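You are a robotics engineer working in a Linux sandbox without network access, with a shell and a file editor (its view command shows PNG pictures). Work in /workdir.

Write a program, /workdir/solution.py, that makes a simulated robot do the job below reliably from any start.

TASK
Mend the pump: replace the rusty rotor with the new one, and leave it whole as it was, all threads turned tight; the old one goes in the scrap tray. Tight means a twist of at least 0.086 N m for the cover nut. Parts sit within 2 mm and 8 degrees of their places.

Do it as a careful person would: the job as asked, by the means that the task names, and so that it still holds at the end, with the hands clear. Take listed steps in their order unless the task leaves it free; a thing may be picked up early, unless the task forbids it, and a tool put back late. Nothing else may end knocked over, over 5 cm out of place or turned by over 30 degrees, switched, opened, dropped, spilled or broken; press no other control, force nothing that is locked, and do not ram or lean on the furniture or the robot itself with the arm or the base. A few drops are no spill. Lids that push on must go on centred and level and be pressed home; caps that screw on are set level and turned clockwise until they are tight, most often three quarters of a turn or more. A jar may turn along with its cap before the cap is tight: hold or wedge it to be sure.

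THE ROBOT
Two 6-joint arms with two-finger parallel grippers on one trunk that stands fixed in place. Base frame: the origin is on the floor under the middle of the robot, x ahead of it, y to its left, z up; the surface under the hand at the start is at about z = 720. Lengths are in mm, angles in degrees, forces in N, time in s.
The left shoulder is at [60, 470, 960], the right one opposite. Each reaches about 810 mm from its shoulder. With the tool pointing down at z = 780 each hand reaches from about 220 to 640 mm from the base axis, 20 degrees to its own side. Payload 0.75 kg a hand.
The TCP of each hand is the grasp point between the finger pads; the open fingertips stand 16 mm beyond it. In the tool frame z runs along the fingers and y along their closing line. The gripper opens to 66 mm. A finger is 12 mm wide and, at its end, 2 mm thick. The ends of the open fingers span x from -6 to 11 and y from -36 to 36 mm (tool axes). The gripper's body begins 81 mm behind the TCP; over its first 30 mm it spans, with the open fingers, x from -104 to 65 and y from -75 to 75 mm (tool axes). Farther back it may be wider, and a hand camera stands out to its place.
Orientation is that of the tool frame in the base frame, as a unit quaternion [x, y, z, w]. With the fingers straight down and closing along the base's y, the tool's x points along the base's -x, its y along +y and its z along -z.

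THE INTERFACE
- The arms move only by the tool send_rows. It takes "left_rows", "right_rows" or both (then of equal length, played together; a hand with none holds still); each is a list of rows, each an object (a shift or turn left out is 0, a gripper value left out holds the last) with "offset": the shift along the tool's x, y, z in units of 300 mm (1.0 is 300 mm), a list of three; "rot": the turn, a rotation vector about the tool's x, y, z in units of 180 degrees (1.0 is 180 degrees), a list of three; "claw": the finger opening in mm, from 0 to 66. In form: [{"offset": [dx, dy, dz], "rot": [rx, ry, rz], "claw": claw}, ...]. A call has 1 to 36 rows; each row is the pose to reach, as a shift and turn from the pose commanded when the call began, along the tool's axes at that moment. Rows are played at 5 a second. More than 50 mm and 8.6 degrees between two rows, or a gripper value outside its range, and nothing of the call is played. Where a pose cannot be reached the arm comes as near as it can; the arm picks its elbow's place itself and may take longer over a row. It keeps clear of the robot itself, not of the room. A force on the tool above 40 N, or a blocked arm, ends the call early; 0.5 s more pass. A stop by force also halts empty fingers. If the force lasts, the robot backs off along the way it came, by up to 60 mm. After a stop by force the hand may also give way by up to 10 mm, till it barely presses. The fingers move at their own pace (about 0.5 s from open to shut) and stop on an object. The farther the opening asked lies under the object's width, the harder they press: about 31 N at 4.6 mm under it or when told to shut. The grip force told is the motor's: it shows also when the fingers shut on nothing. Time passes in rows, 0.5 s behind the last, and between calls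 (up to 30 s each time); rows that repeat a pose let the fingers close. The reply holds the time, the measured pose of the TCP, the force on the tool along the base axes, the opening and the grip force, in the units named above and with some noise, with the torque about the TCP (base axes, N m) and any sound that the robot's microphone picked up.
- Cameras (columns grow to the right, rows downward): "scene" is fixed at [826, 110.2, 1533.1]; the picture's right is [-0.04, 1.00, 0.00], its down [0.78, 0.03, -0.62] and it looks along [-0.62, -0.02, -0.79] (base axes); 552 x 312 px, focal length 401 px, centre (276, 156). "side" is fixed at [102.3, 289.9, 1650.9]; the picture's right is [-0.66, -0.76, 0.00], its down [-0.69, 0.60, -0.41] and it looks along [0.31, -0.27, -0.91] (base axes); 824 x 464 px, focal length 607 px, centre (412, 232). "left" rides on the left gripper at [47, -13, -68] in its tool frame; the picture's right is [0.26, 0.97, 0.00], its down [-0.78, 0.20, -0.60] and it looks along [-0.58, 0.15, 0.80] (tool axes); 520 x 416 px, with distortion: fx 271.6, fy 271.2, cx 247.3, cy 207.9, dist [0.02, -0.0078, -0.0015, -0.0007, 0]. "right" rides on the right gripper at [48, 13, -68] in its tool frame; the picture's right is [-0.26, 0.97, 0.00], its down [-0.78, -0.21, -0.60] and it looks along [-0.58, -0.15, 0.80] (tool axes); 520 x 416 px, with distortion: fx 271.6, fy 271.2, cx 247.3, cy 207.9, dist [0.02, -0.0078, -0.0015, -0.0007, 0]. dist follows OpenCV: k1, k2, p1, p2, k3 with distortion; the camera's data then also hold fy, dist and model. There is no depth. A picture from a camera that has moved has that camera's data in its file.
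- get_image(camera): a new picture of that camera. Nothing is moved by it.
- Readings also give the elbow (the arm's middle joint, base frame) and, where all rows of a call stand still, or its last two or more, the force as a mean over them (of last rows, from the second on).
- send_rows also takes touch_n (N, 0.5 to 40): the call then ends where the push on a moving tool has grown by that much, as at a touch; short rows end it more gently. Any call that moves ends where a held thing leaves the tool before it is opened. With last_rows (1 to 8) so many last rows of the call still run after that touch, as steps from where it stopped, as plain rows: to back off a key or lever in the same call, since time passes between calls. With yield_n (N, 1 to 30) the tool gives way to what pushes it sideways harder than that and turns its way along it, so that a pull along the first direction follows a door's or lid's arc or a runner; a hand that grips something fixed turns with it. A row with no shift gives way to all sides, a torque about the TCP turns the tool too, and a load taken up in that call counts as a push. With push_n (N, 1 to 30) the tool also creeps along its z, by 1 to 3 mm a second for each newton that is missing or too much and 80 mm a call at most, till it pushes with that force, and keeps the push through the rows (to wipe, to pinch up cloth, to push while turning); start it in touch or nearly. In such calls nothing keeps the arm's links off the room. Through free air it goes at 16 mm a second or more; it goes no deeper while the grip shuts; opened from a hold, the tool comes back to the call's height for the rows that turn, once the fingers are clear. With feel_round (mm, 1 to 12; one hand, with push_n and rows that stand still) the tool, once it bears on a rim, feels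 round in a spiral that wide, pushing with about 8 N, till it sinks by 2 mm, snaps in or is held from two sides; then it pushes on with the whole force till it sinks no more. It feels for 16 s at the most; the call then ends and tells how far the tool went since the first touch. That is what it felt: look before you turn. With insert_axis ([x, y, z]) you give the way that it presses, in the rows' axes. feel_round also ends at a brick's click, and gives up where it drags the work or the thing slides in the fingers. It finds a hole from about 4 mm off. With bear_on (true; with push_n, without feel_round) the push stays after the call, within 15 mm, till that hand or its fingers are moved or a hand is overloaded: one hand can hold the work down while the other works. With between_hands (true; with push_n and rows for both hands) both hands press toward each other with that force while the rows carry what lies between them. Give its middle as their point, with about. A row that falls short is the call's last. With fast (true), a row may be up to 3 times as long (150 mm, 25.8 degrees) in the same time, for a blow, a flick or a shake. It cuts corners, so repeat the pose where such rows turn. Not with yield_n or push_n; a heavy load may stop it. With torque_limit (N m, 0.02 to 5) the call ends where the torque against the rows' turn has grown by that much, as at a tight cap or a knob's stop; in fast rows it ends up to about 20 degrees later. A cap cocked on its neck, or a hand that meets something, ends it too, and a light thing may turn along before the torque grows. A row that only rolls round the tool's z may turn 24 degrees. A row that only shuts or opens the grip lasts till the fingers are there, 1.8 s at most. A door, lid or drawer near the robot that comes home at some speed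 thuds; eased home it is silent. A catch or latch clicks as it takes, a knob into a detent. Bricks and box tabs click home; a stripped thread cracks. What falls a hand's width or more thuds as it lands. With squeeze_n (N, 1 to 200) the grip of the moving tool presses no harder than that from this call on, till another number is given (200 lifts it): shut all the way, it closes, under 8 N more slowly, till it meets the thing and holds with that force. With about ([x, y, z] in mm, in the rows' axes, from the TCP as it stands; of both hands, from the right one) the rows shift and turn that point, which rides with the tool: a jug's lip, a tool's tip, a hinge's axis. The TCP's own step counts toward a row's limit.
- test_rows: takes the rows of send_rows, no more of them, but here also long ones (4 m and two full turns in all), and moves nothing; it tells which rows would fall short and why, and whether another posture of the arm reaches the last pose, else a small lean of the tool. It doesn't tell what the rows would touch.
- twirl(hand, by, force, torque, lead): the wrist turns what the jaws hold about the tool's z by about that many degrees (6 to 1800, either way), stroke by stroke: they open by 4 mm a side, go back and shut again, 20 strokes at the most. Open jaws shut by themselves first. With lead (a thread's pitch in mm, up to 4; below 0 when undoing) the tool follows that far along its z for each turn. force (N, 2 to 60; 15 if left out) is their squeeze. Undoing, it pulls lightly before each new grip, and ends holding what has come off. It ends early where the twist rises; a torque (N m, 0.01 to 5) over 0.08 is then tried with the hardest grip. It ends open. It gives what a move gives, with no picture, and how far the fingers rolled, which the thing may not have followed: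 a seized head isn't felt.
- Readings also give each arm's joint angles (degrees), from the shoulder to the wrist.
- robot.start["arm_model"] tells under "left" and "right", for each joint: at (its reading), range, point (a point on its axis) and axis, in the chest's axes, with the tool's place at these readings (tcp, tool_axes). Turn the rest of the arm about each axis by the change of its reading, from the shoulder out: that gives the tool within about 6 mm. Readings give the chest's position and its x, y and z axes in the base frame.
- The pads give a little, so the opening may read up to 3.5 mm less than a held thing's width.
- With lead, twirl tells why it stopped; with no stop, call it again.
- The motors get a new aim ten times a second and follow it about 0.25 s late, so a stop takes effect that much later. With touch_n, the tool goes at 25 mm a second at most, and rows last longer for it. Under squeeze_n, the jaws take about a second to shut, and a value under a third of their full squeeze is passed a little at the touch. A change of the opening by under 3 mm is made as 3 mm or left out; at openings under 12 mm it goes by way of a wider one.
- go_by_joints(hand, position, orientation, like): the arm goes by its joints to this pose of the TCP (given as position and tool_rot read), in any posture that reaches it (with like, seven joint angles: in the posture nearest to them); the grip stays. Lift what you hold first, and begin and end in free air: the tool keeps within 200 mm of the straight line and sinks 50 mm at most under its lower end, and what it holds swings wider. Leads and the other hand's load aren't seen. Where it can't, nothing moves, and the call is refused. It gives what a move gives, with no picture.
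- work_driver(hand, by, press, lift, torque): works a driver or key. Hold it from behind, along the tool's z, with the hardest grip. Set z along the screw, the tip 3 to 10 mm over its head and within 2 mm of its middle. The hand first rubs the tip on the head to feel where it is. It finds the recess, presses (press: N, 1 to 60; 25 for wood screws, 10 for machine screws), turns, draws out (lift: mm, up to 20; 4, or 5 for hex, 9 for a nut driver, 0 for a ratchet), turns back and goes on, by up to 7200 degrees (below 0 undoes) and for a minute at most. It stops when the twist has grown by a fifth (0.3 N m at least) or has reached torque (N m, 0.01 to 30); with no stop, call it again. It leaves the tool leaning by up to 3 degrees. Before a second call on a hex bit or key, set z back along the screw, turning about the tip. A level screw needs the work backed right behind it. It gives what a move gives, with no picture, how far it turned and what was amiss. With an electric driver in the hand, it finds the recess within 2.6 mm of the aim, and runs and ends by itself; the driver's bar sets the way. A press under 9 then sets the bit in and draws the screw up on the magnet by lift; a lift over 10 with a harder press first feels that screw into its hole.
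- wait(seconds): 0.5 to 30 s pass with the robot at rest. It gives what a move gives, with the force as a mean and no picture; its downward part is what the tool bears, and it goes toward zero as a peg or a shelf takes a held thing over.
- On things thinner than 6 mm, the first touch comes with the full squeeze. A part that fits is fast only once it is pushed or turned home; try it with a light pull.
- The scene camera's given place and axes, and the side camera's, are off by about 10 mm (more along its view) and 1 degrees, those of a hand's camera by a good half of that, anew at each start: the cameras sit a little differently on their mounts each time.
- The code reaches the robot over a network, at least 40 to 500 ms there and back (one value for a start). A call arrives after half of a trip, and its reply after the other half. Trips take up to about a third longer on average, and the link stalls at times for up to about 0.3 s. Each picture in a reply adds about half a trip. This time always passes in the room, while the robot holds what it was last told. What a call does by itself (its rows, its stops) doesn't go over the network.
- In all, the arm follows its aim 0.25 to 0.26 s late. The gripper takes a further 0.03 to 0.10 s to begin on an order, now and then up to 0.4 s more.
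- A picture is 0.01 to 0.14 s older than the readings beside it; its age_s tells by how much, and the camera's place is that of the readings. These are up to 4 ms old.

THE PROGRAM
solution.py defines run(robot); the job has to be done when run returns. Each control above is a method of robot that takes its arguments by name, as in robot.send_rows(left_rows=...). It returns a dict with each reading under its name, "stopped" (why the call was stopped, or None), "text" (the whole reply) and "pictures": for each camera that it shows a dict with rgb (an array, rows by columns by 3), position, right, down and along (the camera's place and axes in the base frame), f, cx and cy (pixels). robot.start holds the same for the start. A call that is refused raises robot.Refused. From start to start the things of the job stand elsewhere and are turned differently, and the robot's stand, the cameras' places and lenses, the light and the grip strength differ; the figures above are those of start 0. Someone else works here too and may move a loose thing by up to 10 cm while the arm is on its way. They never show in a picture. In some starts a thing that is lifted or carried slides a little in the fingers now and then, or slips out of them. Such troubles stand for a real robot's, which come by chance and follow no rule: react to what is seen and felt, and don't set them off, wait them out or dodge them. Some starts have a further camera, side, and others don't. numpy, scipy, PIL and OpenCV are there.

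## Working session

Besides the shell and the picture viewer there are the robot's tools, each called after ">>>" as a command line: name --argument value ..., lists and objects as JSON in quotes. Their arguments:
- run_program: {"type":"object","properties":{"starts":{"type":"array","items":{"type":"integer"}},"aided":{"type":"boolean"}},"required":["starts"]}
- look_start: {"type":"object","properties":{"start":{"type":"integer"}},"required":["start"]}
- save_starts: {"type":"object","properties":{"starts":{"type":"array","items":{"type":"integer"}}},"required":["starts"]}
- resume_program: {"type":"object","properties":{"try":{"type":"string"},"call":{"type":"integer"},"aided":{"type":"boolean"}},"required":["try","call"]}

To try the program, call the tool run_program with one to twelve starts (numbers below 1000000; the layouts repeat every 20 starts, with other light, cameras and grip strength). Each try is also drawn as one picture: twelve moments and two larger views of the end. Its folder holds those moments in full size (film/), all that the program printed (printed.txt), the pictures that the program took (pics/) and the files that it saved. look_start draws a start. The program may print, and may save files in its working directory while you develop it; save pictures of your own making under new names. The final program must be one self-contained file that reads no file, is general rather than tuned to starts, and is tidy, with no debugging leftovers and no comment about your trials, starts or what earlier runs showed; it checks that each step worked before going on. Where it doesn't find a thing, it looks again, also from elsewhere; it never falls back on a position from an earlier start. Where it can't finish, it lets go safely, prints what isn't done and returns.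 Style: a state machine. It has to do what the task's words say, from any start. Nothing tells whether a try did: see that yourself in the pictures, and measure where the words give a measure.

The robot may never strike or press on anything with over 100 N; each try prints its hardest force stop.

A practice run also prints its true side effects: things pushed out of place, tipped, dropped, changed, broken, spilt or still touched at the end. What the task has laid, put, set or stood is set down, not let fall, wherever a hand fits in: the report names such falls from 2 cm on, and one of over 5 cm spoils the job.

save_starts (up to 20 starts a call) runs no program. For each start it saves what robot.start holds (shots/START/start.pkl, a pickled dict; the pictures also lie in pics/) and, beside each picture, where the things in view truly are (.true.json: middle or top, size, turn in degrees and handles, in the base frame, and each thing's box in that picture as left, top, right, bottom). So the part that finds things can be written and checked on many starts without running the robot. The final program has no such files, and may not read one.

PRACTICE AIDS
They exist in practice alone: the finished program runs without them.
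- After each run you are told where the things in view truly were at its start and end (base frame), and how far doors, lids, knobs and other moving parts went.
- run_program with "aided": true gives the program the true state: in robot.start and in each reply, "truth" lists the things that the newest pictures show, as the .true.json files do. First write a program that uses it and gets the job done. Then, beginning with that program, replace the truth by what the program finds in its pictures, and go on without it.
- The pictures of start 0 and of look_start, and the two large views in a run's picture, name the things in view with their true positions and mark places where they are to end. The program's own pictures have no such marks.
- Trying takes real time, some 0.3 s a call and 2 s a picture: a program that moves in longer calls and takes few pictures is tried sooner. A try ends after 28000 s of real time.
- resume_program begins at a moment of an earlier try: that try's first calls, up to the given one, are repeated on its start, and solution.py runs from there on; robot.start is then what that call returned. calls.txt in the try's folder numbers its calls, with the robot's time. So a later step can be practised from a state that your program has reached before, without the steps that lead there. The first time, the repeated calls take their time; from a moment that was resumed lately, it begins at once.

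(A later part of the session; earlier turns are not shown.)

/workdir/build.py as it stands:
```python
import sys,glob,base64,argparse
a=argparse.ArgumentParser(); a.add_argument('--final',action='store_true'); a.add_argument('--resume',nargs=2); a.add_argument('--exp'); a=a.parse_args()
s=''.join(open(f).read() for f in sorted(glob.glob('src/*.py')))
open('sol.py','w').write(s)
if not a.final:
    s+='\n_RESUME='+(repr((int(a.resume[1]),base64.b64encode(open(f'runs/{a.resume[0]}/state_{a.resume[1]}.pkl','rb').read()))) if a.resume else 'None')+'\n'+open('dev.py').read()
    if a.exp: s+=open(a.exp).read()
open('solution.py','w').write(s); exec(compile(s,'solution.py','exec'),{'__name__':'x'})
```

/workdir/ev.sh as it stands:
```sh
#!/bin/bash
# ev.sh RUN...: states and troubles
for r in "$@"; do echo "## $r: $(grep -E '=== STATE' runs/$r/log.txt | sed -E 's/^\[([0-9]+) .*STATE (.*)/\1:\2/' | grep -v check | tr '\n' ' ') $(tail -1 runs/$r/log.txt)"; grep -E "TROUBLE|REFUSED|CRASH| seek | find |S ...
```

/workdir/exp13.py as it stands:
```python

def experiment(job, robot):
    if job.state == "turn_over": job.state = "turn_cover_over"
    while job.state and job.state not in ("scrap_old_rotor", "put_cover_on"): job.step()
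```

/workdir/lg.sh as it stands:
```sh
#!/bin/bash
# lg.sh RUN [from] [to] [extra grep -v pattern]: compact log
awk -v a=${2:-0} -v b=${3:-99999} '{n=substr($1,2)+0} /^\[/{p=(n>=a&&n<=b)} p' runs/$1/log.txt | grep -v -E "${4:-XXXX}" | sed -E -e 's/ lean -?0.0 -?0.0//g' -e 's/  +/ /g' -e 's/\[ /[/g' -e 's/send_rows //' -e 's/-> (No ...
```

```bash
cd /workdir && ./ev.sh 054_start182; W=170 ./lg.sh 054_start182 445 500 'correct|\. right|fit \[view[0-9]*\] [0-9]* [0-9.]* \[|sight ' | head -60
```

```text
## 054_start182: 425:fit_new_rotor  [493 833s] END real 152.71 cpu 11.78
[445 766s] . right [329.0, -204.9, 772.9] F [0.8, 2.4, 0.2] T [0.01, 0.0, -0.02] w 27.00 0.10
[445 766s] settle right <-40.6 -230.3 51.5 yaw 50 v> 0.80 1.40 at <-39.5 -229.4 52.6 yaw 50 lean 0.1 -0.3 v> press -1.09
[446 767s] . right [329.0, -205.1, 772.8] F [0.5, 1.0, 0.8] T [0.01, -0.09, 0.02] w 13.30 23.10
[446 767s] grip right new rotor <2.2 0.6 51.6 yaw 15 v> -> None
[447 769s] . right [327.1, -205.9, 788.2] F [0.3, -0.6, -4.5] T [0.08, -0.11, 0.0] w 13.30 23.20
[447 769s] move right <-39.5 -229.6 72.5 yaw 50 lean 0.1 -0.3 v> 3 at <-41.7 -230.0 67.9 yaw 50 lean 0.9 0.1 v> press -2.73
[448 769s] TRUTH rotor [-45. -233. 47.] y35.0 t1
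[448 769s] posefit [view448] 91 0.71 <-44.7 -232.8 15.6 yaw 35 lean 0.5 0.2> new rotor [-0.2 0.13 -0.1 0.17 -0.35 -0.61]
[448 769s] sight_held right -> view448
[448 769s] take right new rotor <2.2 0.6 51.6 yaw 15 v> -> None
[449 773s] . right [326.5, -207.0, 854.0] F [-0.7, 0.0, -5.5] T [0.14, -0.08, 0.03] w 13.30 22.80
[449 773s] move right <-41.7 -230.0 138.6 yaw 50 lean 0.9 0.1 v> 12 None at <-43.0 -230.2 133.9 yaw 50 lean 1.5 0.3 v> press -2.62
[450 775s] . right [327.4, -206.5, 856.0] F [0.3, 0.2, -4.0] T [-0.03, 0.02, 0.03] w 13.30 22.80
[450 775s] roll right 88.39 at <-42.1 -229.7 135.8 yaw 138 lean 1.4 0.4 v> press -2.52
[451 780s] . right [363.2, 24.5, 853.2] F [-6.2, -10.6, -2.1] T [0.13, -0.08, 0.0] w 13.30 22.70
[451 780s] move right <-3.6 -0.5 138.6 yaw -167 lean -0.3 0.4 v> 12 None at <-4.3 -0.5 132.4 yaw -167 lean 0.3 0.6 v> press -0.81
[452 781s] . right [363.4, 24.3, 831.1] F [1.1, 1.9, 0.9] T [-0.09, 0.12, -0.01] w 13.30 23.10
[452 781s] move right <-3.6 -0.5 114.4 yaw -167 lean -0.3 0.4 v> 12 None at <-4.0 -0.8 110.2 yaw -167 lean 0.1 0.7 v> press -0.63
[452 781s] travel right <-3.6 -0.5 114.4 yaw -167 lean -0.3 0.4 v> -> None
[453 781s] TRUTH rotor [0. -1. 89.] y179.0 t1
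[453 781s] posefit [view453] 100 0.78 <-0.4 -0.7 58.1 yaw 179 lean 0.6 0.4> new rotor [0.07 0.14 -0.34 -0.04 -0.19 -0.03]
[453 781s] sight_held right -> view453
[454 784s] . right [362.5, 25.8, 824.3] F [4.3, 7.2, -1.2] T [-0.1, 0.1, -0.01] w 13.30 22.80
[454 784s] move right <-3.9 -0.5 102.1 yaw -167 lean -0.4 0.3 v> 2 at <-4.7 0.6 103.4 yaw -167 lean -0.1 0.2 v> press -2.48
[455 784s] TRUTH rotor [-1. 1. 82.] y178.0 t1
[455 784s] posefit [view455] 101 0.79 <-0.8 0.7 51.4 yaw 179 lean 0.3 0.1> new rotor [-0.02 0.09 -0.1 -0.07 -0.07 -0.21]
[455 784s] sight_held right -> view455
[456 788s] . right [362.7, 24.6, 816.3] F [2.0, 3.5, 8.7] T [-0.23, 0.14, -0.06] w 13.30 23.50
[457 789s] . right [362.8, 24.4, 816.3] F [6.7, 10.6, -1.2] T [-0.06, 0.0, 0.01] w 13.30 23.00
[458 790s] . right [362.2, 23.5, 816.3] F [-0.9, -1.3, -4.5] T [0.09, -0.1, 0.04] w 13.30 23.20
[459 791s] . right [363.8, 25.3, 817.6] F [2.5, 2.8, -3.7] T [-0.11, 0.04, 0.0] w 13.30 23.20
[460 792s] . right [363.3, 25.6, 818.0] F [4.7, 6.2, -3.5] T [0.12, -0.05, 0.0] w 13.30 23.10
[460 792s] settle right <-3.9 -0.4 98.5 yaw -167 lean -0.5 0.2 v> 0.50 2 at <-3.6 0.0 97.1 yaw -167 lean -0.3 0.3 v> press -3.23
[460 792s] line_up right <0.0 0.0 44.0 yaw 179> -> None
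[461 794s] . right [362.8, 24.3, 815.9] F [-4.1, -7.0, 4.8] T [-0.12, 0.05, -0.03] w 13.30 22.50
[462 795s] . right [363.1, 24.5, 815.8] F [-3.4, -6.1, 5.6] T [-0.25, 0.12, -0.02] w 13.30 22.40
[463 796s] . right [365.2, 26.2, 814.5] F [4.5, 3.3, 10.8] T [-0.31, 0.07, -0.04] w 13.30 23.10
[464 797s] . right [365.2, 26.2, 814.5] F [4.2, 3.5, 10.7] T [-0.12, -0.02, 0.02] w 13.30 23.30
[465 798s] . right [363.9, 25.3, 814.2] F [0.3, -4.5, 9.7] T [0.04, -0.26, 0.08] w 13.30 22.80
[465 798s] lower right <-3.9 -0.4 78.0 yaw -167 lean -0.5 0.2 v> at <-3.1 -0.3 93.3 yaw -167 lean -0.4 0.6 v> press 0.35
[466 798s] TRUTH rotor [-1. -1. 73.] y-176.0 t11
[466 798s] posefit [view466] 81 0.60 <-10.3 -3.1 43.2 yaw -179 lean 18.3 5.2> new rotor [-0.11 0.31 0.03 0.39 -2.79 -3.26]
[466 798s] sight_held right -> view466
[467 801s] . right [362.0, 24.3, 815.0] F [8.4, 11.2, -2.1] T [0.19, -0.2, 0.02] w 13.30 23.00
[468 803s] . right [363.8, 27.3, 823.4] F [5.0, 8.9, -3.2] T [-0.16, 0.05, 0.01] w 13.30 23.20
[468 803s] lift right 6.84 28 at <-3.1 1.7 102.8 yaw -167 lean -0.0 0.3 v> press -3.39
[469 803s] TRUTH rotor [-1. 2. 82.] y-176.0 t7
[469 803s] posefit [view469] 93 0.65 <-5.5 0.8 52.0 yaw -178 lean 9.3 3.1> new rotor [0.25 -0.1 2.73 -0.21 1.54 -0.87]
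[469 803s] sight_held right -> view469
[470 806s] . right [359.0, 24.6, 816.4] F [5.3, 9.2, -2.3] T [-0.09, 0.08, -0.01] w 13.30 22.80
[470 806s] move right <-6.3 -1.2 100.2 yaw -171 lean -9.4 -2.2 v> 2 at <-7.6 -1.8 94.3 yaw -171 lean -8.6 -1.8 v> press -3.28
[471 806s] TRUTH rotor [-2. -1. 75.] y180.0 t2
[471 806s] posefit [view471] 90 0.65 <-0.9 -0.8 43.3 yaw 178 lean -2.0 0.0> new rotor [0.58 -0.18 0.95 -0.17 2.89 0.25]
[471 806s] sight_held right -> view471
[472 808s] . right [359.9, 26.5, 820.5] F [-0.8, -1.8, -4.5] T [0.09, -0.08, 0.01] w 13.30 23.30
[473 810s] . right [360.4, 25.9, 818.7] F [-0.7, -1.3, 1.1] T [-0.09, 0.04, -0.02] w 13.30 22.60
[474 811s] . right [360.9, 24.1, 816.2] F [-4.5, -8.1, -1.2] T [0.1, -0.07, 0.03] w 13.30 23.10
[475 812s] . right [361.4, 25.1, 820.9] F [-2.3, -5.7, -3.4] T [0.13, -0.09, -0.01] w 13.30 23.50
[475 812s] settle right <-4.4 -1.2 97.8 yaw -171 lean -6.6 -1.9 v> 0.50 2 at <-4.9 -1.2 99.2 yaw -171 lean -7.0 -2.4 v> press -1.77
[475 812s] line_up right <0.0 0.0 44.0 yaw 179> -> None
```

```bash
cd /workdir && W=170 ./lg.sh 054_start182 475 500 'fit \[view[0-9]*\] [0-9]* [0-9.]* \[|sight ' | grep -v "correct" | head -60
```

```text
[475 812s] . right [361.4, 25.1, 820.9] F [-2.3, -5.7, -3.4] T [0.13, -0.09, -0.01] w 13.30 23.50
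[475 812s] settle right <-4.4 -1.2 97.8 yaw -171 lean -6.6 -1.9 v> 0.50 2 at <-4.9 -1.2 99.2 yaw -171 lean -7.0 -2.4 v> press -1.77
[475 812s] line_up right <0.0 0.0 44.0 yaw 179> -> None
[476 813s] . right [361.5, 24.7, 813.7] F [-4.5, -7.0, 0.0] T [-0.06, 0.06, 0.0] w 13.30 23.10
[477 814s] . right [361.4, 25.0, 806.5] F [-4.6, -7.2, -0.2] T [-0.09, 0.01, -0.01] w 13.30 23.40
[478 816s] . right [361.4, 25.1, 802.5] F [-3.9, -8.8, 3.8] T [-0.03, -0.1, 0.0] w 13.30 22.60
[479 817s] . right [361.5, 25.4, 802.3] F [-5.2, -8.8, 6.1] T [-0.24, -0.02, -0.04] w 13.30 23.10
[480 818s] . right [361.7, 26.0, 802.2] F [-2.8, -1.7, 13.5] T [-0.27, 0.08, -0.04] w 13.30 22.90
[480 818s] lower right <-4.4 -1.2 77.3 yaw -171 lean -6.6 -1.9 v> at <-4.6 -0.4 80.6 yaw -171 lean -6.6 -1.8 v> press 0.33
[481 818s] TRUTH rotor [0. 0. 61.] y180.0 t0
[481 818s] posefit [view481] 64 0.72 <0.5 0.5 28.0 yaw 179 lean -1.6 -0.5> new rotor [0.46 0.12 1.34 0.44 1.71 -0.66]
[481 818s] sight_held right -> view481
[481 818s] insert right <0.0 0.0 30.0 yaw 179> 14 2.50 2.50 -> None
[482 820s] . right [361.6, 25.9, 802.3] F [-2.7, -4.3, 1.9] T [0.14, -0.16, 0.05] w 13.30 22.60
[482 820s] relax right 0.50 at <-4.6 -0.7 80.7 yaw -171 lean -6.5 -1.7 v> press -0.61
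[483 822s] . right [361.2, 25.8, 801.4] F [2.7, 2.9, 0.1] T [-0.13, 0.03, 0.01] w 27.30 0.10
[484 825s] . right [359.7, 25.6, 837.4] F [-1.2, -0.1, -2.8] T [0.1, -0.13, -0.04] w 27.30 0.10
[484 825s] move right <-5.0 -0.8 120.7 yaw -171 lean -6.5 -1.8 v> 4 at <-6.7 -0.6 115.9 yaw -171 lean -5.8 -1.5 v> press -3.15
[484 825s] let_go right -> None
[485 825s] posefit [view485] 124 0.82 <0.1 -0.1 29.7 yaw -180 lean -0.6 -0.2> new rotor [0.12 -0.07 -0.34 0.23 -0.59 1.46]
[485 825s] note_seated new rotor -> None
[485 825s] leave_seated right <0.0 0.0 30.0 yaw 179> -> None
[485 825s] fit_new_rotor -> check
[485 825s] === STATE check
[486 827s] . right [365.9, 25.8, 887.8] F [-7.1, -10.4, -1.5] T [0.07, -0.1, -0.01] w 66.10 0.10
[486 827s] move right <0.0 0.0 170.0 yaw -167 v> 20 66 at <-1.1 0.7 167.0 yaw -167 lean 0.2 0.1 v> press -0.28
[486 827s] travel right <0.0 0.0 170.0 yaw -167 v> 66 -> None
[488 829s] . right [366.5, 26.2, 886.4] F [-6.5, -10.5, -1.0] T [0.05, -0.11, 0.03] w 66.10 0.20
[488 829s] roll right -90 at <-0.7 1.1 165.6 yaw 103 lean 0.8 0.2 v> press -1.25
[490 831s] . right [366.1, 25.4, 883.3] F [0.3, -0.2, 0.9] T [-0.05, 0.08, 0.0] w 66.10 0.10
[490 831s] roll right -90 at <-1.2 0.4 162.7 yaw 13 lean 1.0 0.4 v> press -1.36
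[492 833s] . right [366.4, 25.1, 881.6] F [-2.4, -3.4, -0.4] T [0.1, 0.04, 0.02] w 66.10 0.10
[492 833s] roll right -90 at <-0.7 0.1 161.1 yaw -77 lean 0.7 0.6 v> press -1.37
[493 833s] look_round right [0 0 170] -> [view487 view489 view491 view493]
[493 833s] posefit [view493] 171 0.91 <39.9 169.6 -0.9 yaw -0 lean 0.2 -0.2> scrap tray [-0.22 -0.05 -0.75 0.18 0.24 0.12]
[493 833s] is_gone scrap tray [view487 view489 view491 view493] -> False
[493 833s] posefit [view493] 416 0.96 <60.3 -140.6 -0.9 yaw 136 lean 0.3 -0.1> cover [-0.59 0.34 -0.81 0.12 0.21 0.13]
[493 833s] is_gone cover [view487 view489 view491 view493] -> False
[493 833s] posefit [view493] 187 0.75 <42.2 174.7 2.7 yaw -47 lean -0.2 -0.0> rusty rotor [0.59 0.37 -1.18 0.01 -0.23 -0.83]
[493 833s] is_gone rusty rotor [view487 view489 view491 view493] -> False
[493 833s] posefit [view493] 254 0.72 <-91.9 94.4 -0.3 yaw 90 lean 0.2 -0.2> nut [0.42 1.7 -0.32 0.2 0.16 -0.6 ]
[493 833s] is_gone nut [view487 view489 view491 view493] -> False
[493 833s] posefit [view493] 130 0.64 <-82.9 -103.7 0.1 yaw 174 lean 0.1 0.0> nut [0.48 -0.65 0.09 -0.05 0.13 -3.1 ]
[493 833s] is_gone nut [view487 view489 view491 view493] -> False
[493 833s] check -> put_cover_on
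[493 833s] END real 152.71 cpu 11.78
```

```bash
cd /workdir && python build.py --resume 053_start182 484 --exp exp13.py && W=200 ./lg.sh 053_start181 425 445 'posefit|correct|fit \[' | cut -c1-220 | head -40
```

```text
[425 748s] . right [264.0, -79.5, 886.7] F [2.0, 3.6, -1.1] T [-0.07, 0.06, -0.04] w 65.90 0.10
[425 748s] roll right 256.18 at <-54.5 -101.6 167.3 yaw -174 lean -0.3 -0.3 v> press -1.74
[426 750s] . right [319.7, 21.9, 845.6] F [-6.7, -9.5, 0.0] T [0.16, -0.07, 0.0] w 65.90 0.00
[426 750s] move right <-0.3 -0.3 126.6 yaw -135 lean 7.1 7.1 v> 20 66 at <0.6 0.4 126.3 yaw -135 lean 7.0 6.9 v> press -0.19
[426 750s] travel right <-0.3 -0.3 126.6 yaw -135 lean 7.1 7.1 v> 66 -> None
[428 754s] . right [241.3, -124.0, 844.0] F [3.4, 4.9, -2.3] T [-0.18, 0.04, 0.08] w 65.90 0.10
[428 754s] move right <-78.0 -147.3 125.4 yaw 178 lean 10.8 0.7 v> 20 None at <-77.4 -146.7 124.5 yaw 178 lean 11.0 1.0 v> press -2.42
[429 755s] . right [242.8, -123.4, 787.2] F [1.3, 0.8, 2.8] T [-0.15, 0.09, 0.04] w 41.00 0.10
[429 755s] move right <-78.0 -147.3 67.3 yaw 178 lean 10.8 0.7 v> 20 41.30 at <-76.4 -146.0 67.8 yaw 178 lean 10.8 0.8 v> press -0.22
[429 755s] travel right <-78.0 -147.3 67.3 yaw 178 lean 10.8 0.7 v> 41.30 -> None
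[430 755s] sight cover [view430] [4 4 0.10 0.10 0.10 8] [12 8 5 3 2 2] guesses=[<-77.9 -147.9 -2.1 yaw -47 lean 0.8 1.0> <-77.9 -147.9 -2.1 yaw -62 lean 0.8 1.0> <-77.9 -147.9 -2.1 yaw -32 lean 0.8 1.
[430 755s] sight_loose cover view430 [12 8 5 3 2 2] -> True
[431 758s] . right [241.3, -123.8, 767.2] F [-0.3, -0.1, 1.5] T [-0.06, 0.03, 0.05] w 41.00 0.10
[431 758s] move right <-77.9 -147.0 47.3 yaw 179 lean 10.8 1.0 v> 3 at <-78.1 -146.4 47.9 yaw 179 lean 11.0 1.0 v> press -0.05
[432 758s] sight cover [view432] [4 4 0.10 0.10 0.10 8] [6 4 2 2] guesses=[<-77.8 -147.5 -2.0 yaw -45 lean 0.8 1.0> <-77.8 -147.5 -2.0 yaw -60 lean 0.8 1.0> <-77.8 -147.5 -2.0 yaw -30 lean 0.8 1.0> <-
[432 758s] sight_loose cover view432 [6 4 2 2] -> False
[432 758s] is_gone cover [view432] -> False
[433 761s] . right [241.4, -125.0, 745.7] F [-2.1, -3.1, 4.6] T [-0.13, 0.1, 0.08] w 41.00 0.10
[433 761s] move right <-77.9 -147.0 25.6 yaw 179 lean 10.8 1.0 v> 3 at <-78.1 -147.6 26.4 yaw 179 lean 11.0 1.4 v> press -0.03
[434 761s] sight cover [view434] [4 4 0.10 0.10 0.10 8] -> False
[434 761s] reach_for right cover <-0.3 -0.3 27.6 yaw -135 lean 7.1 7.1 v> -> None
[434 761s] settle right <-77.9 -147.0 25.6 yaw 179 lean 10.8 1.0 v> 0.80 1.40 at <-78.1 -147.6 26.4 yaw 179 lean 11.0 1.4 v> press -0.03
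[435 763s] . right [241.6, -123.8, 745.5] F [-2.3, -3.4, 4.2] T [-0.22, 0.01, 0.03] w 26.90 26.50
[435 763s] grip right cover <-0.3 -0.3 27.6 yaw -135 lean 7.1 7.1 v> -> None
[436 765s] . right [241.2, -123.9, 761.9] F [1.8, 2.8, -4.2] T [0.1, -0.09, -0.02] w 26.90 25.70
[436 765s] move right <-77.9 -146.4 46.2 yaw 179 lean 11.0 1.1 v> 3 at <-78.2 -146.5 42.6 yaw 180 lean 11.1 1.3 v> press -2.54
[437 765s] TRUTH pump cover [-78. -146. 28.] y-136.0 t0
[437 765s] sight cover [view437] [0.70 0.30 2.50 0.50 4 1.50] [12 8 5 3 2 2] array(3, 3) [<-78.1 -147.2 14.4 yaw -45 lean 0.9 1.2> <-78.1 -147.2 7.4 yaw -45 lean 0.9 1.2> <-78.1 -147.2 14.4 yaw -53 le
[437 765s] sight_held right -> view437
[437 765s] take right cover <-0.3 -0.3 27.6 yaw -135 lean 7.1 7.1 v> -> None
[438 769s] . right [241.0, -123.7, 883.8] F [0.9, 1.2, -4.6] T [0.14, -0.04, -0.03] w 26.90 25.50
[438 769s] move right <-78.2 -146.5 166.9 yaw 180 lean 11.1 1.3 v> 12 None at <-77.3 -146.4 164.2 yaw 179 lean 10.9 1.6 v> press -2.36
[439 772s] . right [312.6, 9.6, 883.8] F [-6.5, -9.7, -2.7] T [0.15, -0.06, -0.01] w 26.90 26.00
[439 772s] move right <-6.6 -13.1 166.9 yaw -134 lean 9.5 9.8 v> 12 None at <-5.9 -12.0 164.4 yaw -135 lean 9.3 9.7 v> press -0.26
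[439 772s] move right <0.3 0.2 137.0 yaw -134 lean 9.5 9.8 v> 12 None TROUBLE the right hand can't reach that far
[439 772s] travel right <0.3 0.2 137.0 yaw -134 lean 9.5 9.8 v> TROUBLE the right hand can't reach that far
[439 772s] insert right <0.0 0.0 54.0 yaw 0> 38 2.50 1.00 TROUBLE the right hand can't reach that far
[439 772s] put_cover_on TROUBLE the right hand can't reach that far
[439 772s] === STATE recover
[440 774s] . right [313.5, 10.9, 895.6] F [-2.6, -4.3, -2.7] T [0.12, -0.09, 0.0] w 26.90 26.30
```

>>> resume_program --try "053_start182" --call 484 --aided true

```text
start 182: the program ran to its end; ended at 1950 s after 578 calls; force stops 0; side effects: none; picture: runs/055_start182/film.png
truly, at the start (base frame, mm): rotor middle [328.0, -213.0, 751.0], turned 35.0 degrees; pump cover middle [370.0, 20.0, 786.0], turned -90.0 degrees; cover nut middle [370.0, 68.0, 788.0], turned -90.0 degrees; cover nut middle [370.0, -28.0, 788.0], turned -90.0 degrees; rusty rotor middle [370.0, 20.0, 781.0], turned -90.0 degrees; scrap top [410.0, 190.0, 724.0], turned -90.0 degrees; rotor rest middle [318.0, -172.0, 731.0], turned -115.0 degrees; scrap tray middle [410.0, 190.0, 735.0], turned -90.0 degrees; leaflet middle [634.0, -62.0, 853.0], turned -90.0 degrees; folded blue shorts middle [329.0, -462.0, 744.0], turned -89.0 degrees; folded blue shorts middle [333.0, -458.0, 728.0], turned -91.0 degrees; kitchen roll middle [620.0, 220.0, 835.0], turned 90.0 degrees
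truly, at the end (base frame, mm): outer rotor ring middle [370.0, 23.0, 767.0], turned -96.0 degrees; rotor middle [274.0, 247.0, 751.0], turned -136.0 degrees; pump cover middle [430.0, -121.0, 732.0], turned 46.0 degrees; cover nut middle [278.0, 115.0, 725.0], turned -30.0 degrees; cover nut middle [287.0, -84.0, 725.0], turned 59.0 degrees; rusty rotor middle [412.0, 194.0, 755.0], turned -135.0 degrees; scrap top [410.0, 190.0, 724.0], turned -90.0 degrees; folded blue shorts middle [329.0, -462.0, 744.0], turned -89.0 degrees; folded blue shorts middle [333.0, -458.0, 728.0], turned -91.0 degrees; rotor rest middle [318.0, -172.0, 731.0], turned -115.0 degrees; scrap tray middle [410.0, 190.0, 735.0], turned -90.0 degrees; kitchen roll middle [620.0, 220.0, 835.0], turned 90.0 degrees
Setback in fit_new_rotor: the new rotor doesn't sit right
Setback in clear_away: the new rotor slipped out of the fingers
Setback in fit_new_rotor: the fingers missed the new rotor
Setback in fit_new_rotor: no hand can move the new rotor from where it is
Setback in fit_new_rotor: no hand can move the new rotor from where it is
Setback in fit_new_rotor: the new rotor doesn't come to stand at the right height
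Setback in clear_away: the new rotor doesn't come to stand at the right height
Setback in clear_away: the new rotor doesn't come to stand at the right height
Setback in clear_away: the new rotor doesn't come to stand at the right height
Setback in clear_away: the new rotor doesn't come to stand at the right height
Setback in clear_away: the new rotor doesn't come to stand at the right height
Setback in clear_away: the new rotor doesn't come to stand at the right height
Setback in clear_away: the new rotor doesn't come to stand at the right height
Setback in clear_away: the new rotor doesn't come to stand at the right height
Stopped, as the new rotor doesn't come to stand at the right height. Not done: fit new rotor, put cover on, put nut on
```

```bash
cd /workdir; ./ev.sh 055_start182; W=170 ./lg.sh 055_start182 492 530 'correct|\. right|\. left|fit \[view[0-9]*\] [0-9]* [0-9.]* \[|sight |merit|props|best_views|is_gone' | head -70
```

```text
## 055_start182: 500:clear_away 545:fit_new_rotor 605:recover 623:clear_away 640:recover 663:fit_new_rotor 675:recover 687:fit_new_rotor 687:recover 697:push_clear 725:fit_new_rotor 725:recover 735:push_clear 760:fit_new_rotor 814:recover 831:clear_away 843:recover 860:clear_away 871:recover 890:clear_away 903:recover 921:clear_away 933:recover 952:clear_away 964:recover 983:clear_away 994:recover 1012:clear_away 1024:recover 1043:clear_away 1053:finish  [1062 1950s] END real 1402.17 cpu 333.12
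[492 835s] find Job new rotor  -> True
[500 873s] find Job new rotor  25 -> True
[500 873s] seek Job new rotor  -> 
[605 1047s] leave_seated Job left <0.0 0.0 30.0 yaw -92 lean 0.0 0.0> TROUBLE the new rotor doesn't sit right
[615 1060s] find Job new rotor  -> True
[623 1097s] find Job new rotor  25 -> True
[623 1097s] seek Job new rotor  -> 
[640 1152s] move left <-99.4 -2.0 117.7 yaw -61 lean 9.6 -17.0 v> 12 None TROUBLE the new rotor slipped out of the fingers
[652 1166s] find Job new rotor  -> True
[663 1208s] find Job new rotor  25 -> True
[663 1208s] seek Job new rotor  -> 
[675 1239s] grip Job right new rotor <-2.4 8.9 28.6 yaw 105 lean 14.1 -65.2> TROUBLE the fingers missed the new rotor
[687 1256s] route Room [right left] new rotor [[<0.0 0.0 30.0 yaw 0 lean 0.0 0.0> 0] [<0.0 0.0 30.0 yaw 90 lean 0.0 0.0> 0] [<0.0 0.0 30.0 yaw 180 lean 0.0 0.0> 0] [<0.0 0.0 30.0 yaw -90 lea
[717 1310s] find Job new rotor  -> True
[725 1338s] find Job new rotor  25 -> True
[725 1338s] seek Job new rotor  -> 
[725 1338s] route Room [right left] new rotor [[<0.0 0.0 30.0 yaw 0 lean 0.0 0.0> 0] [<0.0 0.0 30.0 yaw 90 lean 0.0 0.0> 0] [<0.0 0.0 30.0 yaw 180 lean 0.0 0.0> 0] [<0.0 0.0 30.0 yaw -90 lea
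[752 1408s] find Job new rotor  -> True
[760 1437s] find Job new rotor  25 -> True
[760 1437s] seek Job new rotor  -> 
[814 1545s] touch_down Job left <-93.0 30.0 0.0 yaw -45 lean 0.0 0.0> TROUBLE the new rotor doesn't come to stand at the right height
[843 1590s] touch_down Job left <-102.0 -33.0 0.0 yaw -45 lean 0.0 0.0> TROUBLE the new rotor doesn't come to stand at the right height
[871 1634s] touch_down Job left <-93.0 165.0 0.0 yaw -135 lean 0.0 0.0> TROUBLE the new rotor doesn't come to stand at the right height
[903 1687s] touch_down Job left <87.0 66.0 0.0 yaw -45 lean 0.0 0.0> TROUBLE the new rotor doesn't come to stand at the right height
[933 1736s] touch_down Job left <-129.0 57.0 0.0 yaw -90 lean 0.0 0.0> TROUBLE the new rotor doesn't come to stand at the right height
[964 1785s] touch_down Job left <-138.0 3.0 0.0 yaw -135 lean 0.0 0.0> TROUBLE the new rotor doesn't come to stand at the right height
[994 1834s] touch_down Job left <-21.0 -114.0 0.0 yaw -45 lean 0.0 0.0> TROUBLE the new rotor doesn't come to stand at the right height
[1024 1884s] touch_down Job left <-138.0 129.0 0.0 yaw -135 lean 0.0 0.0> TROUBLE the new rotor doesn't come to stand at the right height
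[1053 1933s] touch_down Job left <-93.0 228.0 0.0 yaw 135 lean 0.0 0.0> TROUBLE the new rotor doesn't come to stand at the right height
[492 835s] look_round right [0 0 170] -> [view486 view488 view490 view492]
[492 835s] posefit [view492] 190 0.94 <40.0 169.7 -0.8 yaw -0 lean -0.0 -0.4> scrap tray [-0.09 0.07 -0.61 0.33 -0.03 0.17]
[492 835s] posefit [view492] 436 0.96 <60.2 -140.5 -0.6 yaw 136 lean 0.3 -0.1> cover [-0.61 0.42 -0.52 0.16 0.23 0.13]
[492 835s] posefit [view492] 214 0.77 <42.3 174.7 2.9 yaw -46 lean -0.4 0.1> rusty rotor [0.66 0.33 -1.01 -0.13 -0.41 -0.6 ]
[492 835s] posefit [view492] 202 0.70 <-91.7 94.3 -0.3 yaw 91 lean -0.0 -0.3> nut [0.64 1.64 -0.31 0.3 -0. 0.03]
[492 835s] posefit [view492] 142 0.65 <-82.7 -103.4 0.0 yaw 174 lean 0.1 0.1> nut [0.64 -0.38 0.04 -0.12 0.09 -2.72]
[492 835s] posefit [view492] 51 0.52 <180.0 -134.9 18.4 yaw -23 lean -32.7 -55.4 v> new rotor [-0.07 0.12 0. -0.31 -2.07 1.25]
[492 835s] posefit [view492] 101 0.58 <227.2 -261.1 18.4 yaw 125 lean 63.7 23.5 v> new rotor [0.39 -1.11 0. 0. -0.01 -1.12]
[492 835s] posefit [view492] 71 0.51 <227.3 -261.3 19.6 yaw 128 lean 61.9 24.3 v> new rotor [0.09 -0.16 1.14 1.18 -2.07 1.05]
[492 835s] posefit [view492] 65 0.67 <174.6 -179.8 18.4 yaw -166 lean -3.4 78.5 v> new rotor [0.11 -1.31 0. 0. 0. -1.52]
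[492 835s] posefit [view492] 69 0.67 <174.4 -181.1 18.5 yaw -163 lean -4.2 77.3 v> new rotor [-0.12 -1.25 0.12 0.77 3.31 1.4 ]
[492 835s] posefit [view492] 504 0.63 <-6.1 -1.9 39.5 yaw -11 lean 24.9 9.3> new rotor [-0.06 0.3 0.04 -0. 0.02 -1. ]
[492 835s] posefit [view492] 527 0.66 <-6.5 -2.3 40.9 yaw -12 lean 25.5 9.8> new rotor [-0.48 -0.44 1.37 -0.68 0.45 -0.35]
[492 835s] posefit [view492] 402 0.66 <8.1 3.0 71.3 yaw 168 lean 25.9 7.2 v> new rotor [-0.51 -0.27 -0.01 -0.01 -0. -0.46]
[492 835s] posefit [view492] 404 0.66 <8.1 3.3 70.9 yaw 168 lean 25.8 9.1 v> new rotor [-0.04 0.36 -0.36 -1.84 -0.06 0.59]
[492 835s] posefit [view492] 215 0.52 <70.2 -119.5 -11.8 yaw -125 lean -34.2 18.2> new rotor [-0.52 -1.93 -0. -0.01 -0.01 -2.85]
[492 835s] posefit [view492] 188 0.51 <54.8 -126.5 -19.9 yaw -174 lean -26.2 14.7> new rotor [0.06 -0.24 0.01 0.01 0. -0.37]
[492 835s] posefit [view492] 201 0.58 <53.9 -129.2 -18.3 yaw -178 lean -24.9 19.1> new rotor [-0.88 -2.74 1.61 -2.34 -0.42 -5.1 ]
[492 835s] posefit [view492] 115 0.57 <53.7 -133.7 -18.9 yaw 123 lean -2.0 36.5> new rotor [2.03 -1.39 0. 0. -0. 6.77]
[492 835s] posefit [view492] 101 0.55 <54.7 -133.1 -18.7 yaw 125 lean -5.1 35.9> new rotor [1.04 0.55 0.11 0.31 -1.7 2.85]
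[492 835s] posefit [view492] 466 0.59 <-6.5 -1.8 39.0 yaw -12 lean 25.8 9.3> new rotor [0.11 -0.07 0.05 -0. 0.01 0.08]
[492 835s] posefit [view492] 520 0.66 <-6.5 -2.3 40.9 yaw -12 lean 25.5 9.8> new rotor [-0.07 -0.49 1.91 -0.63 -0.32 -0.07]
[492 835s] posefit [view492] 518 0.65 <-6.7 -2.1 40.4 yaw -12 lean 26.0 9.5> new rotor [-0.08 -0.33 0.02 0. -0.01 0.21]
[492 835s] posefit [view492] 528 0.66 <-6.6 -2.3 41.0 yaw -12 lean 25.5 9.7> new rotor [0.19 -0.13 0.54 -0.14 -0.55 0.06]
[492 835s] posefit [view492] 502 0.62 <-6.9 -3.0 42.3 yaw 84 lean 26.7 11.2> new rotor [-0.12 0.37 -0.03 0.01 -0. 0.13]
[492 835s] posefit [view492] 528 0.65 <-6.6 -2.4 41.0 yaw 84 lean 25.5 10.0> new rotor [0.3 0.59 -1.36 1.45 -1.12 0.35]
[492 835s] find new rotor [view486 view488 view490 view492] -> True
[493 866s] . right [370.3, 24.2, 878.9] F [-7.1, -10.3, -1.1] T [0.14, -0.05, 0.0] w 66.10 0.10
[493 866s] move right <4.0 -1.2 165.0 yaw -78 v> 20 66 at <2.6 -1.0 158.1 yaw -78 lean 0.7 0.6 v> press -1.27
[493 866s] travel right <4.0 -1.2 165.0 yaw -78 v> 66 -> None
[495 868s] . right [370.7, 23.7, 875.6] F [3.9, 6.3, 2.0] T [-0.12, 0.05, 0.0] w 66.10 0.10
[495 868s] roll right 90 at <3.1 -1.6 155.0 yaw 12 lean 0.7 0.7 v> press -1.35
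[497 870s] . right [370.8, 22.8, 875.1] F [-1.6, -2.9, -0.3] T [-0.05, 0.04, 0.02] w 66.10 0.00
[497 870s] roll right 90 at <3.1 -2.4 154.4 yaw 102 lean 0.7 1.0 v> press -1.35
[499 873s] . right [370.5, 21.7, 870.2] F [5.0, 6.9, 1.4] T [-0.12, 0.1, 0.0] w 66.10 0.00
[499 873s] roll right 90 at <2.6 -3.5 149.5 yaw -168 lean 0.9 1.2 v> press -1.37
[500 873s] look_round right [6.77 2.94 165. ] -> [view494 view496 view498 view500]
[500 873s] posefit [view500] 506 0.64 <-6.7 -2.2 40.4 yaw -12 lean 26.0 9.5> new rotor [0.06 -0.08 0.01 0.01 -0.02 0.02]
[500 873s] posefit [view500] 523 0.66 <-6.5 -2.2 40.5 yaw -12 lean 25.6 9.4> new rotor [0.16 0.05 0.05 0.19 -0.33 0.16]
[500 873s] find new rotor [view494 view496 view498 view500] 25 -> True
[500 873s] seek new rotor [view486 view488 view490 view492] -> [view494 view496 view498 view500]
[500 873s] note_seated new rotor -> None
[500 873s] check -> clear_away
[500 873s] === STATE clear_away
[500 873s] route Room [right left] new rotor [[<-102.0 3.0 0.0 yaw 0> 4.97] [<-120.0 -33.0 0.0 yaw 0> 5.13] [<-120.0 39.0 0.0 yaw 0> 5.43] [<-84.0 -51.0 0.0 yaw 0> 5.65] 
[500 873s] arrange new rotor [[<-102.0 3.0 0.0 yaw 0> 4.97] [<-120.0 -33.0 0.0 yaw 0> 5.13] [<-120.0 39.0 0.0 yaw 0> 5.43] [<-84.0 -51.0 0.0 yaw 0> 5.65] [<96.0 57.0 0.0 
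[501 889s] . right [370.4, 21.7, 872.8] F [-3.7, -6.8, -0.4] T [0.05, -0.05, 0.05] w 66.10 0.00
[501 889s] roll right -113.60 at <2.6 -3.5 152.3 yaw 79 lean 0.9 1.2 v> press -1.23
[502 894s] . right [293.3, -390.0, 1008.6] F [4.4, 1.6, 1.4] T [0.03, -0.11, 0.04] w 66.10 0.00
[502 894s] move right <-78.5 -411.3 290.0 yaw 0 v> 20 66 at <-78.1 -408.8 288.7 yaw 0 lean 0.2 0.3 v> press -2.00
[502 894s] travel right <-78.5 -411.3 290.0 yaw 0 v> 66 alone=False -> None
[502 894s] park right -> None
[503 896s] . left [290.8, 410.8, 1013.0] F [-0.8, 0.2, -1.3] T [0.0, -0.08, 0.01] w 66.10 0.10
[503 896s] roll left -83.69 at <-80.6 390.1 293.6 yaw -84 lean -0.8 0.1 v> press -0.42
[504 901s] . left [382.1, 24.3, 861.9] F [-5.2, 7.0, -0.1] T [0.0, -0.04, 0.02] w 27.00 0.00
[504 901s] move left <11.2 4.5 142.4 yaw -159 lean 7.5 2.7 v> 20 27.20 at <12.6 6.3 141.3 yaw -159 lean 7.3 2.5 v> press 0.07
[504 901s] travel left <11.2 4.5 142.4 yaw -159 lean 7.5 2.7 v> 27.20 -> None
[505 901s] posefit [view505] 137 0.71 <-7.1 -1.9 40.4 yaw -11 lean 25.7 10.1> new rotor [-0.43 0.29 0.01 -0. -0.02 1.24]
[505 901s] sight_loose new rotor view505 [12 8 5 3 2 2] -> True
[506 904s] . left [380.5, 22.6, 843.0] F [1.0, -1.2, 1.9] T [0.13, 0.11, -0.01] w 27.00 0.10
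[506 904s] move left <10.6 5.1 122.4 yaw -158 lean 7.4 2.9 v> 3 at <11.0 4.7 122.7 yaw -158 lean 7.4 2.7 v> press -0.29
[507 904s] posefit [view507] 138 0.74 <-7.1 -2.1 40.4 yaw -11 lean 25.7 10.1> new rotor [0.04 -0.14 0.01 -0.02 -0.03 0.04]
[507 904s] sight_loose new rotor view507 [6 4 2 2] -> True
[508 908s] . left [380.3, 23.1, 810.2] F [0.5, -2.0, 1.1] T [0.17, 0.09, -0.02] w 27.00 0.10
[508 908s] move left <10.6 5.0 88.7 yaw -158 lean 7.3 2.9 v> 3 at <11.0 5.3 90.1 yaw -158 lean 7.3 2.6 v> press -0.03
[509 908s] posefit [view509] 99 0.61 <-7.0 -1.9 40.4 yaw -13 lean 26.0 9.3> new rotor [0.13 0.15 -0.01 -0. -0.01 -1.74]
[509 908s] reach_for left new rotor <-5.0 -2.9 51.6 yaw -150 lean -17.2 -9.8 v> -> None
[510 909s] . left [381.4, 22.1, 809.2] F [-5.0, 7.2, 1.2] T [-0.15, -0.05, 0.08] w 27.00 0.10
[511 910s] . left [380.7, 21.6, 809.3] F [-2.9, 4.7, 1.3] T [-0.11, -0.1, 0.0] w 27.00 0.20
[512 911s] . left [378.6, 23.2, 806.9] F [-4.9, 6.2, 1.2] T [-0.1, -0.11, 0.0] w 27.00 0.00
```

```bash
cd /workdir && W=150 ./lg.sh 055_start182 513 645 'correct|\. right|\. left|fit \[view[0-9]*\] [0-9]* [0-9.]* \[|sight |merit|props|best_views|is_gone|travel|roll|sight_held|route' | grep -E "TRUTH|new rotor|STATE|lift|lower|wiggle|insert|line_up" | awk '!(/^\[(615|623|545)/ && /posefit/)' | head -70
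```

```text
[515 915s] grip left new rotor <-5.0 -2.9 51.6 yaw -150 lean -17.2 -9.8 v> -> None
[520 924s] lift left 27 28 at <11.3 3.0 119.8 yaw -160 lean 7.1 3.2 v> press -2.79
[521 924s] TRUTH outer rotor ring [0. 3. 47.] y-92.0 t0; rotor [7. 1. 97.] y167.0 t30
[521 924s] posefit [view521] 79 0.72 <-6.5 -4.0 69.9 yaw -13 lean 26.0 10.0> new rotor [0.05 -0.06 0.32 -0.02 -0.24 -0.21]
[521 924s] take left new rotor <-5.0 -2.9 51.6 yaw -150 lean -17.2 -9.8 v> -> None
[525 931s] TRUTH rotor [-102. 5. 63.] y-90.0 t1
[525 931s] posefit [view525] 80 0.72 <-101.9 4.6 31.5 yaw 90 lean -0.1 0.3> new rotor [-0.51 0.09 -0.09 0.06 -0.55 0.31]
[527 934s] TRUTH rotor [-101. 3. 39.] y-90.0 t1
[527 934s] posefit [view527] 93 0.78 <-100.8 2.3 8.6 yaw 90 lean -0.5 1.2> new rotor [-0.4 0.13 -0.14 0.22 -1.22 -0.06]
[531 941s] lower left <-98.6 -3.7 42.9 yaw -60 lean 10.7 -19.1 v> across=3 at <-98.3 -4.1 52.7 yaw -60 lean 10.8 -19.3 v> press 0.39
[532 941s] TRUTH rotor [-101. 2. 31.] y-90.0 t0
[532 941s] posefit [view532] 89 0.75 <-101.4 2.4 0.4 yaw 90 lean -0.3 0.3> new rotor [-0.27 0.08 -0.52 0.04 -0.73 -0.21]
[536 948s] TRUTH rotor [-101. 3. 31.] y-90.0 t0
[536 948s] posefit [view536] 141 0.76 <-102.0 2.6 -0.0 yaw 89> new rotor [-0.21 -0.45 -0. -0.04 0.01 -1.68]
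[536 948s] sight_loose new rotor view536 -> True
[536 948s] === STATE check
[545 960s] === STATE fit_new_rotor
[545 960s] arrange new rotor [[<0.0 0.0 30.0 yaw 0> 0] [<0.0 0.0 30.0 yaw 90> 0] [<0.0 0.0 30.0 yaw 180> 0] [<0.0 0.0 30.0 yaw -90> 0]] True -> [left 
[551 971s] posefit [view551] 135 0.61 <-102.1 1.3 -0.0 yaw 89> new rotor [-0.03 -1.36 -0.01 0.01 0.02 15.15]
[551 971s] sight_loose new rotor view551 [12 8 5 3 2 2] -> True
[553 973s] posefit [view553] 131 0.62 <-102.2 0.9 -0.0 yaw 90> new rotor [-0.08 -0.38 0. 0.02 0.01 0.85]
[553 973s] sight_loose new rotor view553 [6 4 2 2] -> True
[555 977s] posefit [view555] 123 0.62 <-102.4 1.3 0.0 yaw 90> new rotor [-0.27 0.38 0.01 0.01 0.01 -0.07]
[555 977s] reach_for left new rotor <-0.6 2.2 51.6 yaw 105 v> -> None
[557 980s] grip left new rotor <-0.6 2.2 51.6 yaw 105 v> -> None
[559 982s] TRUTH rotor [-101. 2. 48.] y-90.0 t1
[559 982s] posefit [view559] 71 0.55 <-101.8 1.8 15.8 yaw 90 lean -1.4 -0.4> new rotor [-0.34 -0.05 1.43 -0.06 1.31 0.05]
[559 982s] take left new rotor <-0.6 2.2 51.6 yaw 105 v> -> None
[564 991s] TRUTH rotor [-2. 0. 95.] y88.0 t1
[564 991s] posefit [view564] 85 0.66 <-1.5 0.7 63.0 yaw -92 lean -0.6 -0.7> new rotor [0.14 0.05 -0.98 -0.16 -0.85 0.38]
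[566 995s] TRUTH rotor [-1. 1. 80.] y89.0 t0
[566 995s] posefit [view566] 94 0.75 <-0.9 1.2 50.3 yaw -92 lean -1.1 -0.9> new rotor [0.3 0. -2.09 -0.18 -1.42 -0.21]
[567 998s] line_up left <0.0 0.0 44.0 yaw -92> -> None
[571 1002s] lower left <3.1 1.1 75.2 yaw 13 lean 0.8 0.7 v> at <4.5 1.0 91.8 yaw 13 lean 0.7 0.9 v> press 0.51
[572 1002s] TRUTH outer rotor ring [0. 3. 47.] y-91.0 t0; rotor [1. 0. 73.] y89.0 t6
[572 1002s] posefit [view572] 75 0.53 <-2.6 -1.5 41.1 yaw -90 lean 7.8 2.7> new rotor [-1.37 -0.22 2.11 0.46 0.35 -1.19]
[575 1009s] lift left 8.93 28 at <5.8 0.7 107.7 yaw 13 lean 0.4 1.0 v> press -2.99
[576 1009s] TRUTH outer rotor ring [0. 3. 47.] y-93.0 t0; rotor [3. -1. 89.] y89.0 t5
[576 1009s] posefit [view576] 70 0.59 <9.4 0.4 58.6 yaw -92 lean -13.8 -1.5> new rotor [0.38 0.02 -1.76 0.34 -5.91 1.78]
[578 1012s] TRUTH rotor [2. 0. 79.] y90.0 t18
[578 1012s] posefit [view578] 87 0.68 <1.9 0.2 49.5 yaw -93 lean -1.6 -0.1> new rotor [-0.1 -0.03 -1.15 0.25 -1.36 0.61]
[584 1020s] line_up left <0.0 0.0 44.0 yaw -92> -> None
[589 1026s] lower left <8.9 1.4 73.3 yaw 15 lean 15.6 2.8 v> at <10.1 1.7 89.3 yaw 15 lean 15.7 2.9 v> press 0.71
[590 1026s] TRUTH rotor [2. 0. 72.] y92.0 t19
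[590 1026s] posefit [view590] 89 0.73 <3.4 0.8 35.9 yaw -90 lean -5.0 -2.0> new rotor [1.29 -0.13 7.36 -0.09 2.5 -1.79]
[591 1031s] wiggle left 1.60 4.00 at <10.9 3.2 87.5 yaw 15 lean 15.8 2.4 v> press 0.26
[600 1041s] lower left <11.4 2.5 78.8 yaw 13 lean 20.9 4.2 v> at <12.8 4.0 84.9 yaw 13 lean 20.8 4.3 v> press 0.40
[601 1041s] TRUTH outer rotor ring [0. 3. 47.] y-96.0 t0; rotor [4. 2. 70.] y93.0 t27
[601 1041s] posefit [view601] 67 0.57 <1.4 1.6 31.8 yaw -85 lean 0.8 0.7> new rotor [-0. 0.02 0.49 0.09 0.91 1.41]
[601 1041s] insert left <0.0 0.0 30.0 yaw -92> 14 2.50 2.50 -> None
[605 1047s] TRUTH rotor [5. 2. 69.] y92.0 t26
[605 1047s] posefit [view605] 55 0.35 <-0.2 -0.3 30.2 yaw -87 lean -1.0 -1.5> new rotor [-0.21 -0.34 0.17 1.46 -1.1 4.78]
[605 1047s] leave_seated left <0.0 0.0 30.0 yaw -92> TROUBLE the new rotor doesn't sit right
[605 1047s] fit_new_rotor TROUBLE the new rotor doesn't sit right
[605 1047s] === STATE recover
[607 1050s] === STATE check
[615 1060s] find new rotor [view609 view611 view613 view615] -> True
[623 1097s] find new rotor [view617 view619 view621 view623] 25 -> True
[623 1097s] seek new rotor [view609 view611 view613 view615] -> [view617 view619 view621 view623]
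[623 1097s] note_seated new rotor -> None
[623 1097s] === STATE clear_away
[623 1097s] arrange new rotor [[<-102.0 3.0 0.0 yaw 0> 4.97] [<-120.0 -33.0 0.0 yaw 0> 5.13] [<-120.0 39.0 0.0 yaw 0> 5.43] [<-84.0 -51.0 0.0 yaw 0> 5
[626 1129s] posefit [view626] 120 0.60 <-8.4 -2.5 41.0 yaw -3 lean 24.3 9.4> new rotor [-0.22 0.04 0.01 -0. 0.02 -0.12]
[626 1129s] sight_loose new rotor view626 [12 8 5 3 2 2] -> True
[628 1132s] posefit [view628] 106 0.57 <-8.5 -1.8 41.0 yaw -6 lean 24.7 8.4> new rotor [-0.08 0.73 0. -0. 0.03 -2.44]
[628 1132s] sight_loose new rotor view628 [6 4 2 2] -> True
[630 1135s] posefit [view630] 102 0.64 <-8.7 -1.6 41.0 yaw -5 lean 24.5 8.8> new rotor [-0.25 0.18 0. -0. -0.02 0.94]
[630 1135s] reach_for left new rotor <-5.0 -2.9 51.6 yaw -150 lean -17.2 -9.8 v> -> None
[632 1138s] grip left new rotor <-5.0 -2.9 51.6 yaw -150 lean -17.2 -9.8 v> -> None
[637 1147s] lift left 27 28 at <8.1 4.0 117.2 yaw -153 lean 6.7 0.2 v> press -2.81
```

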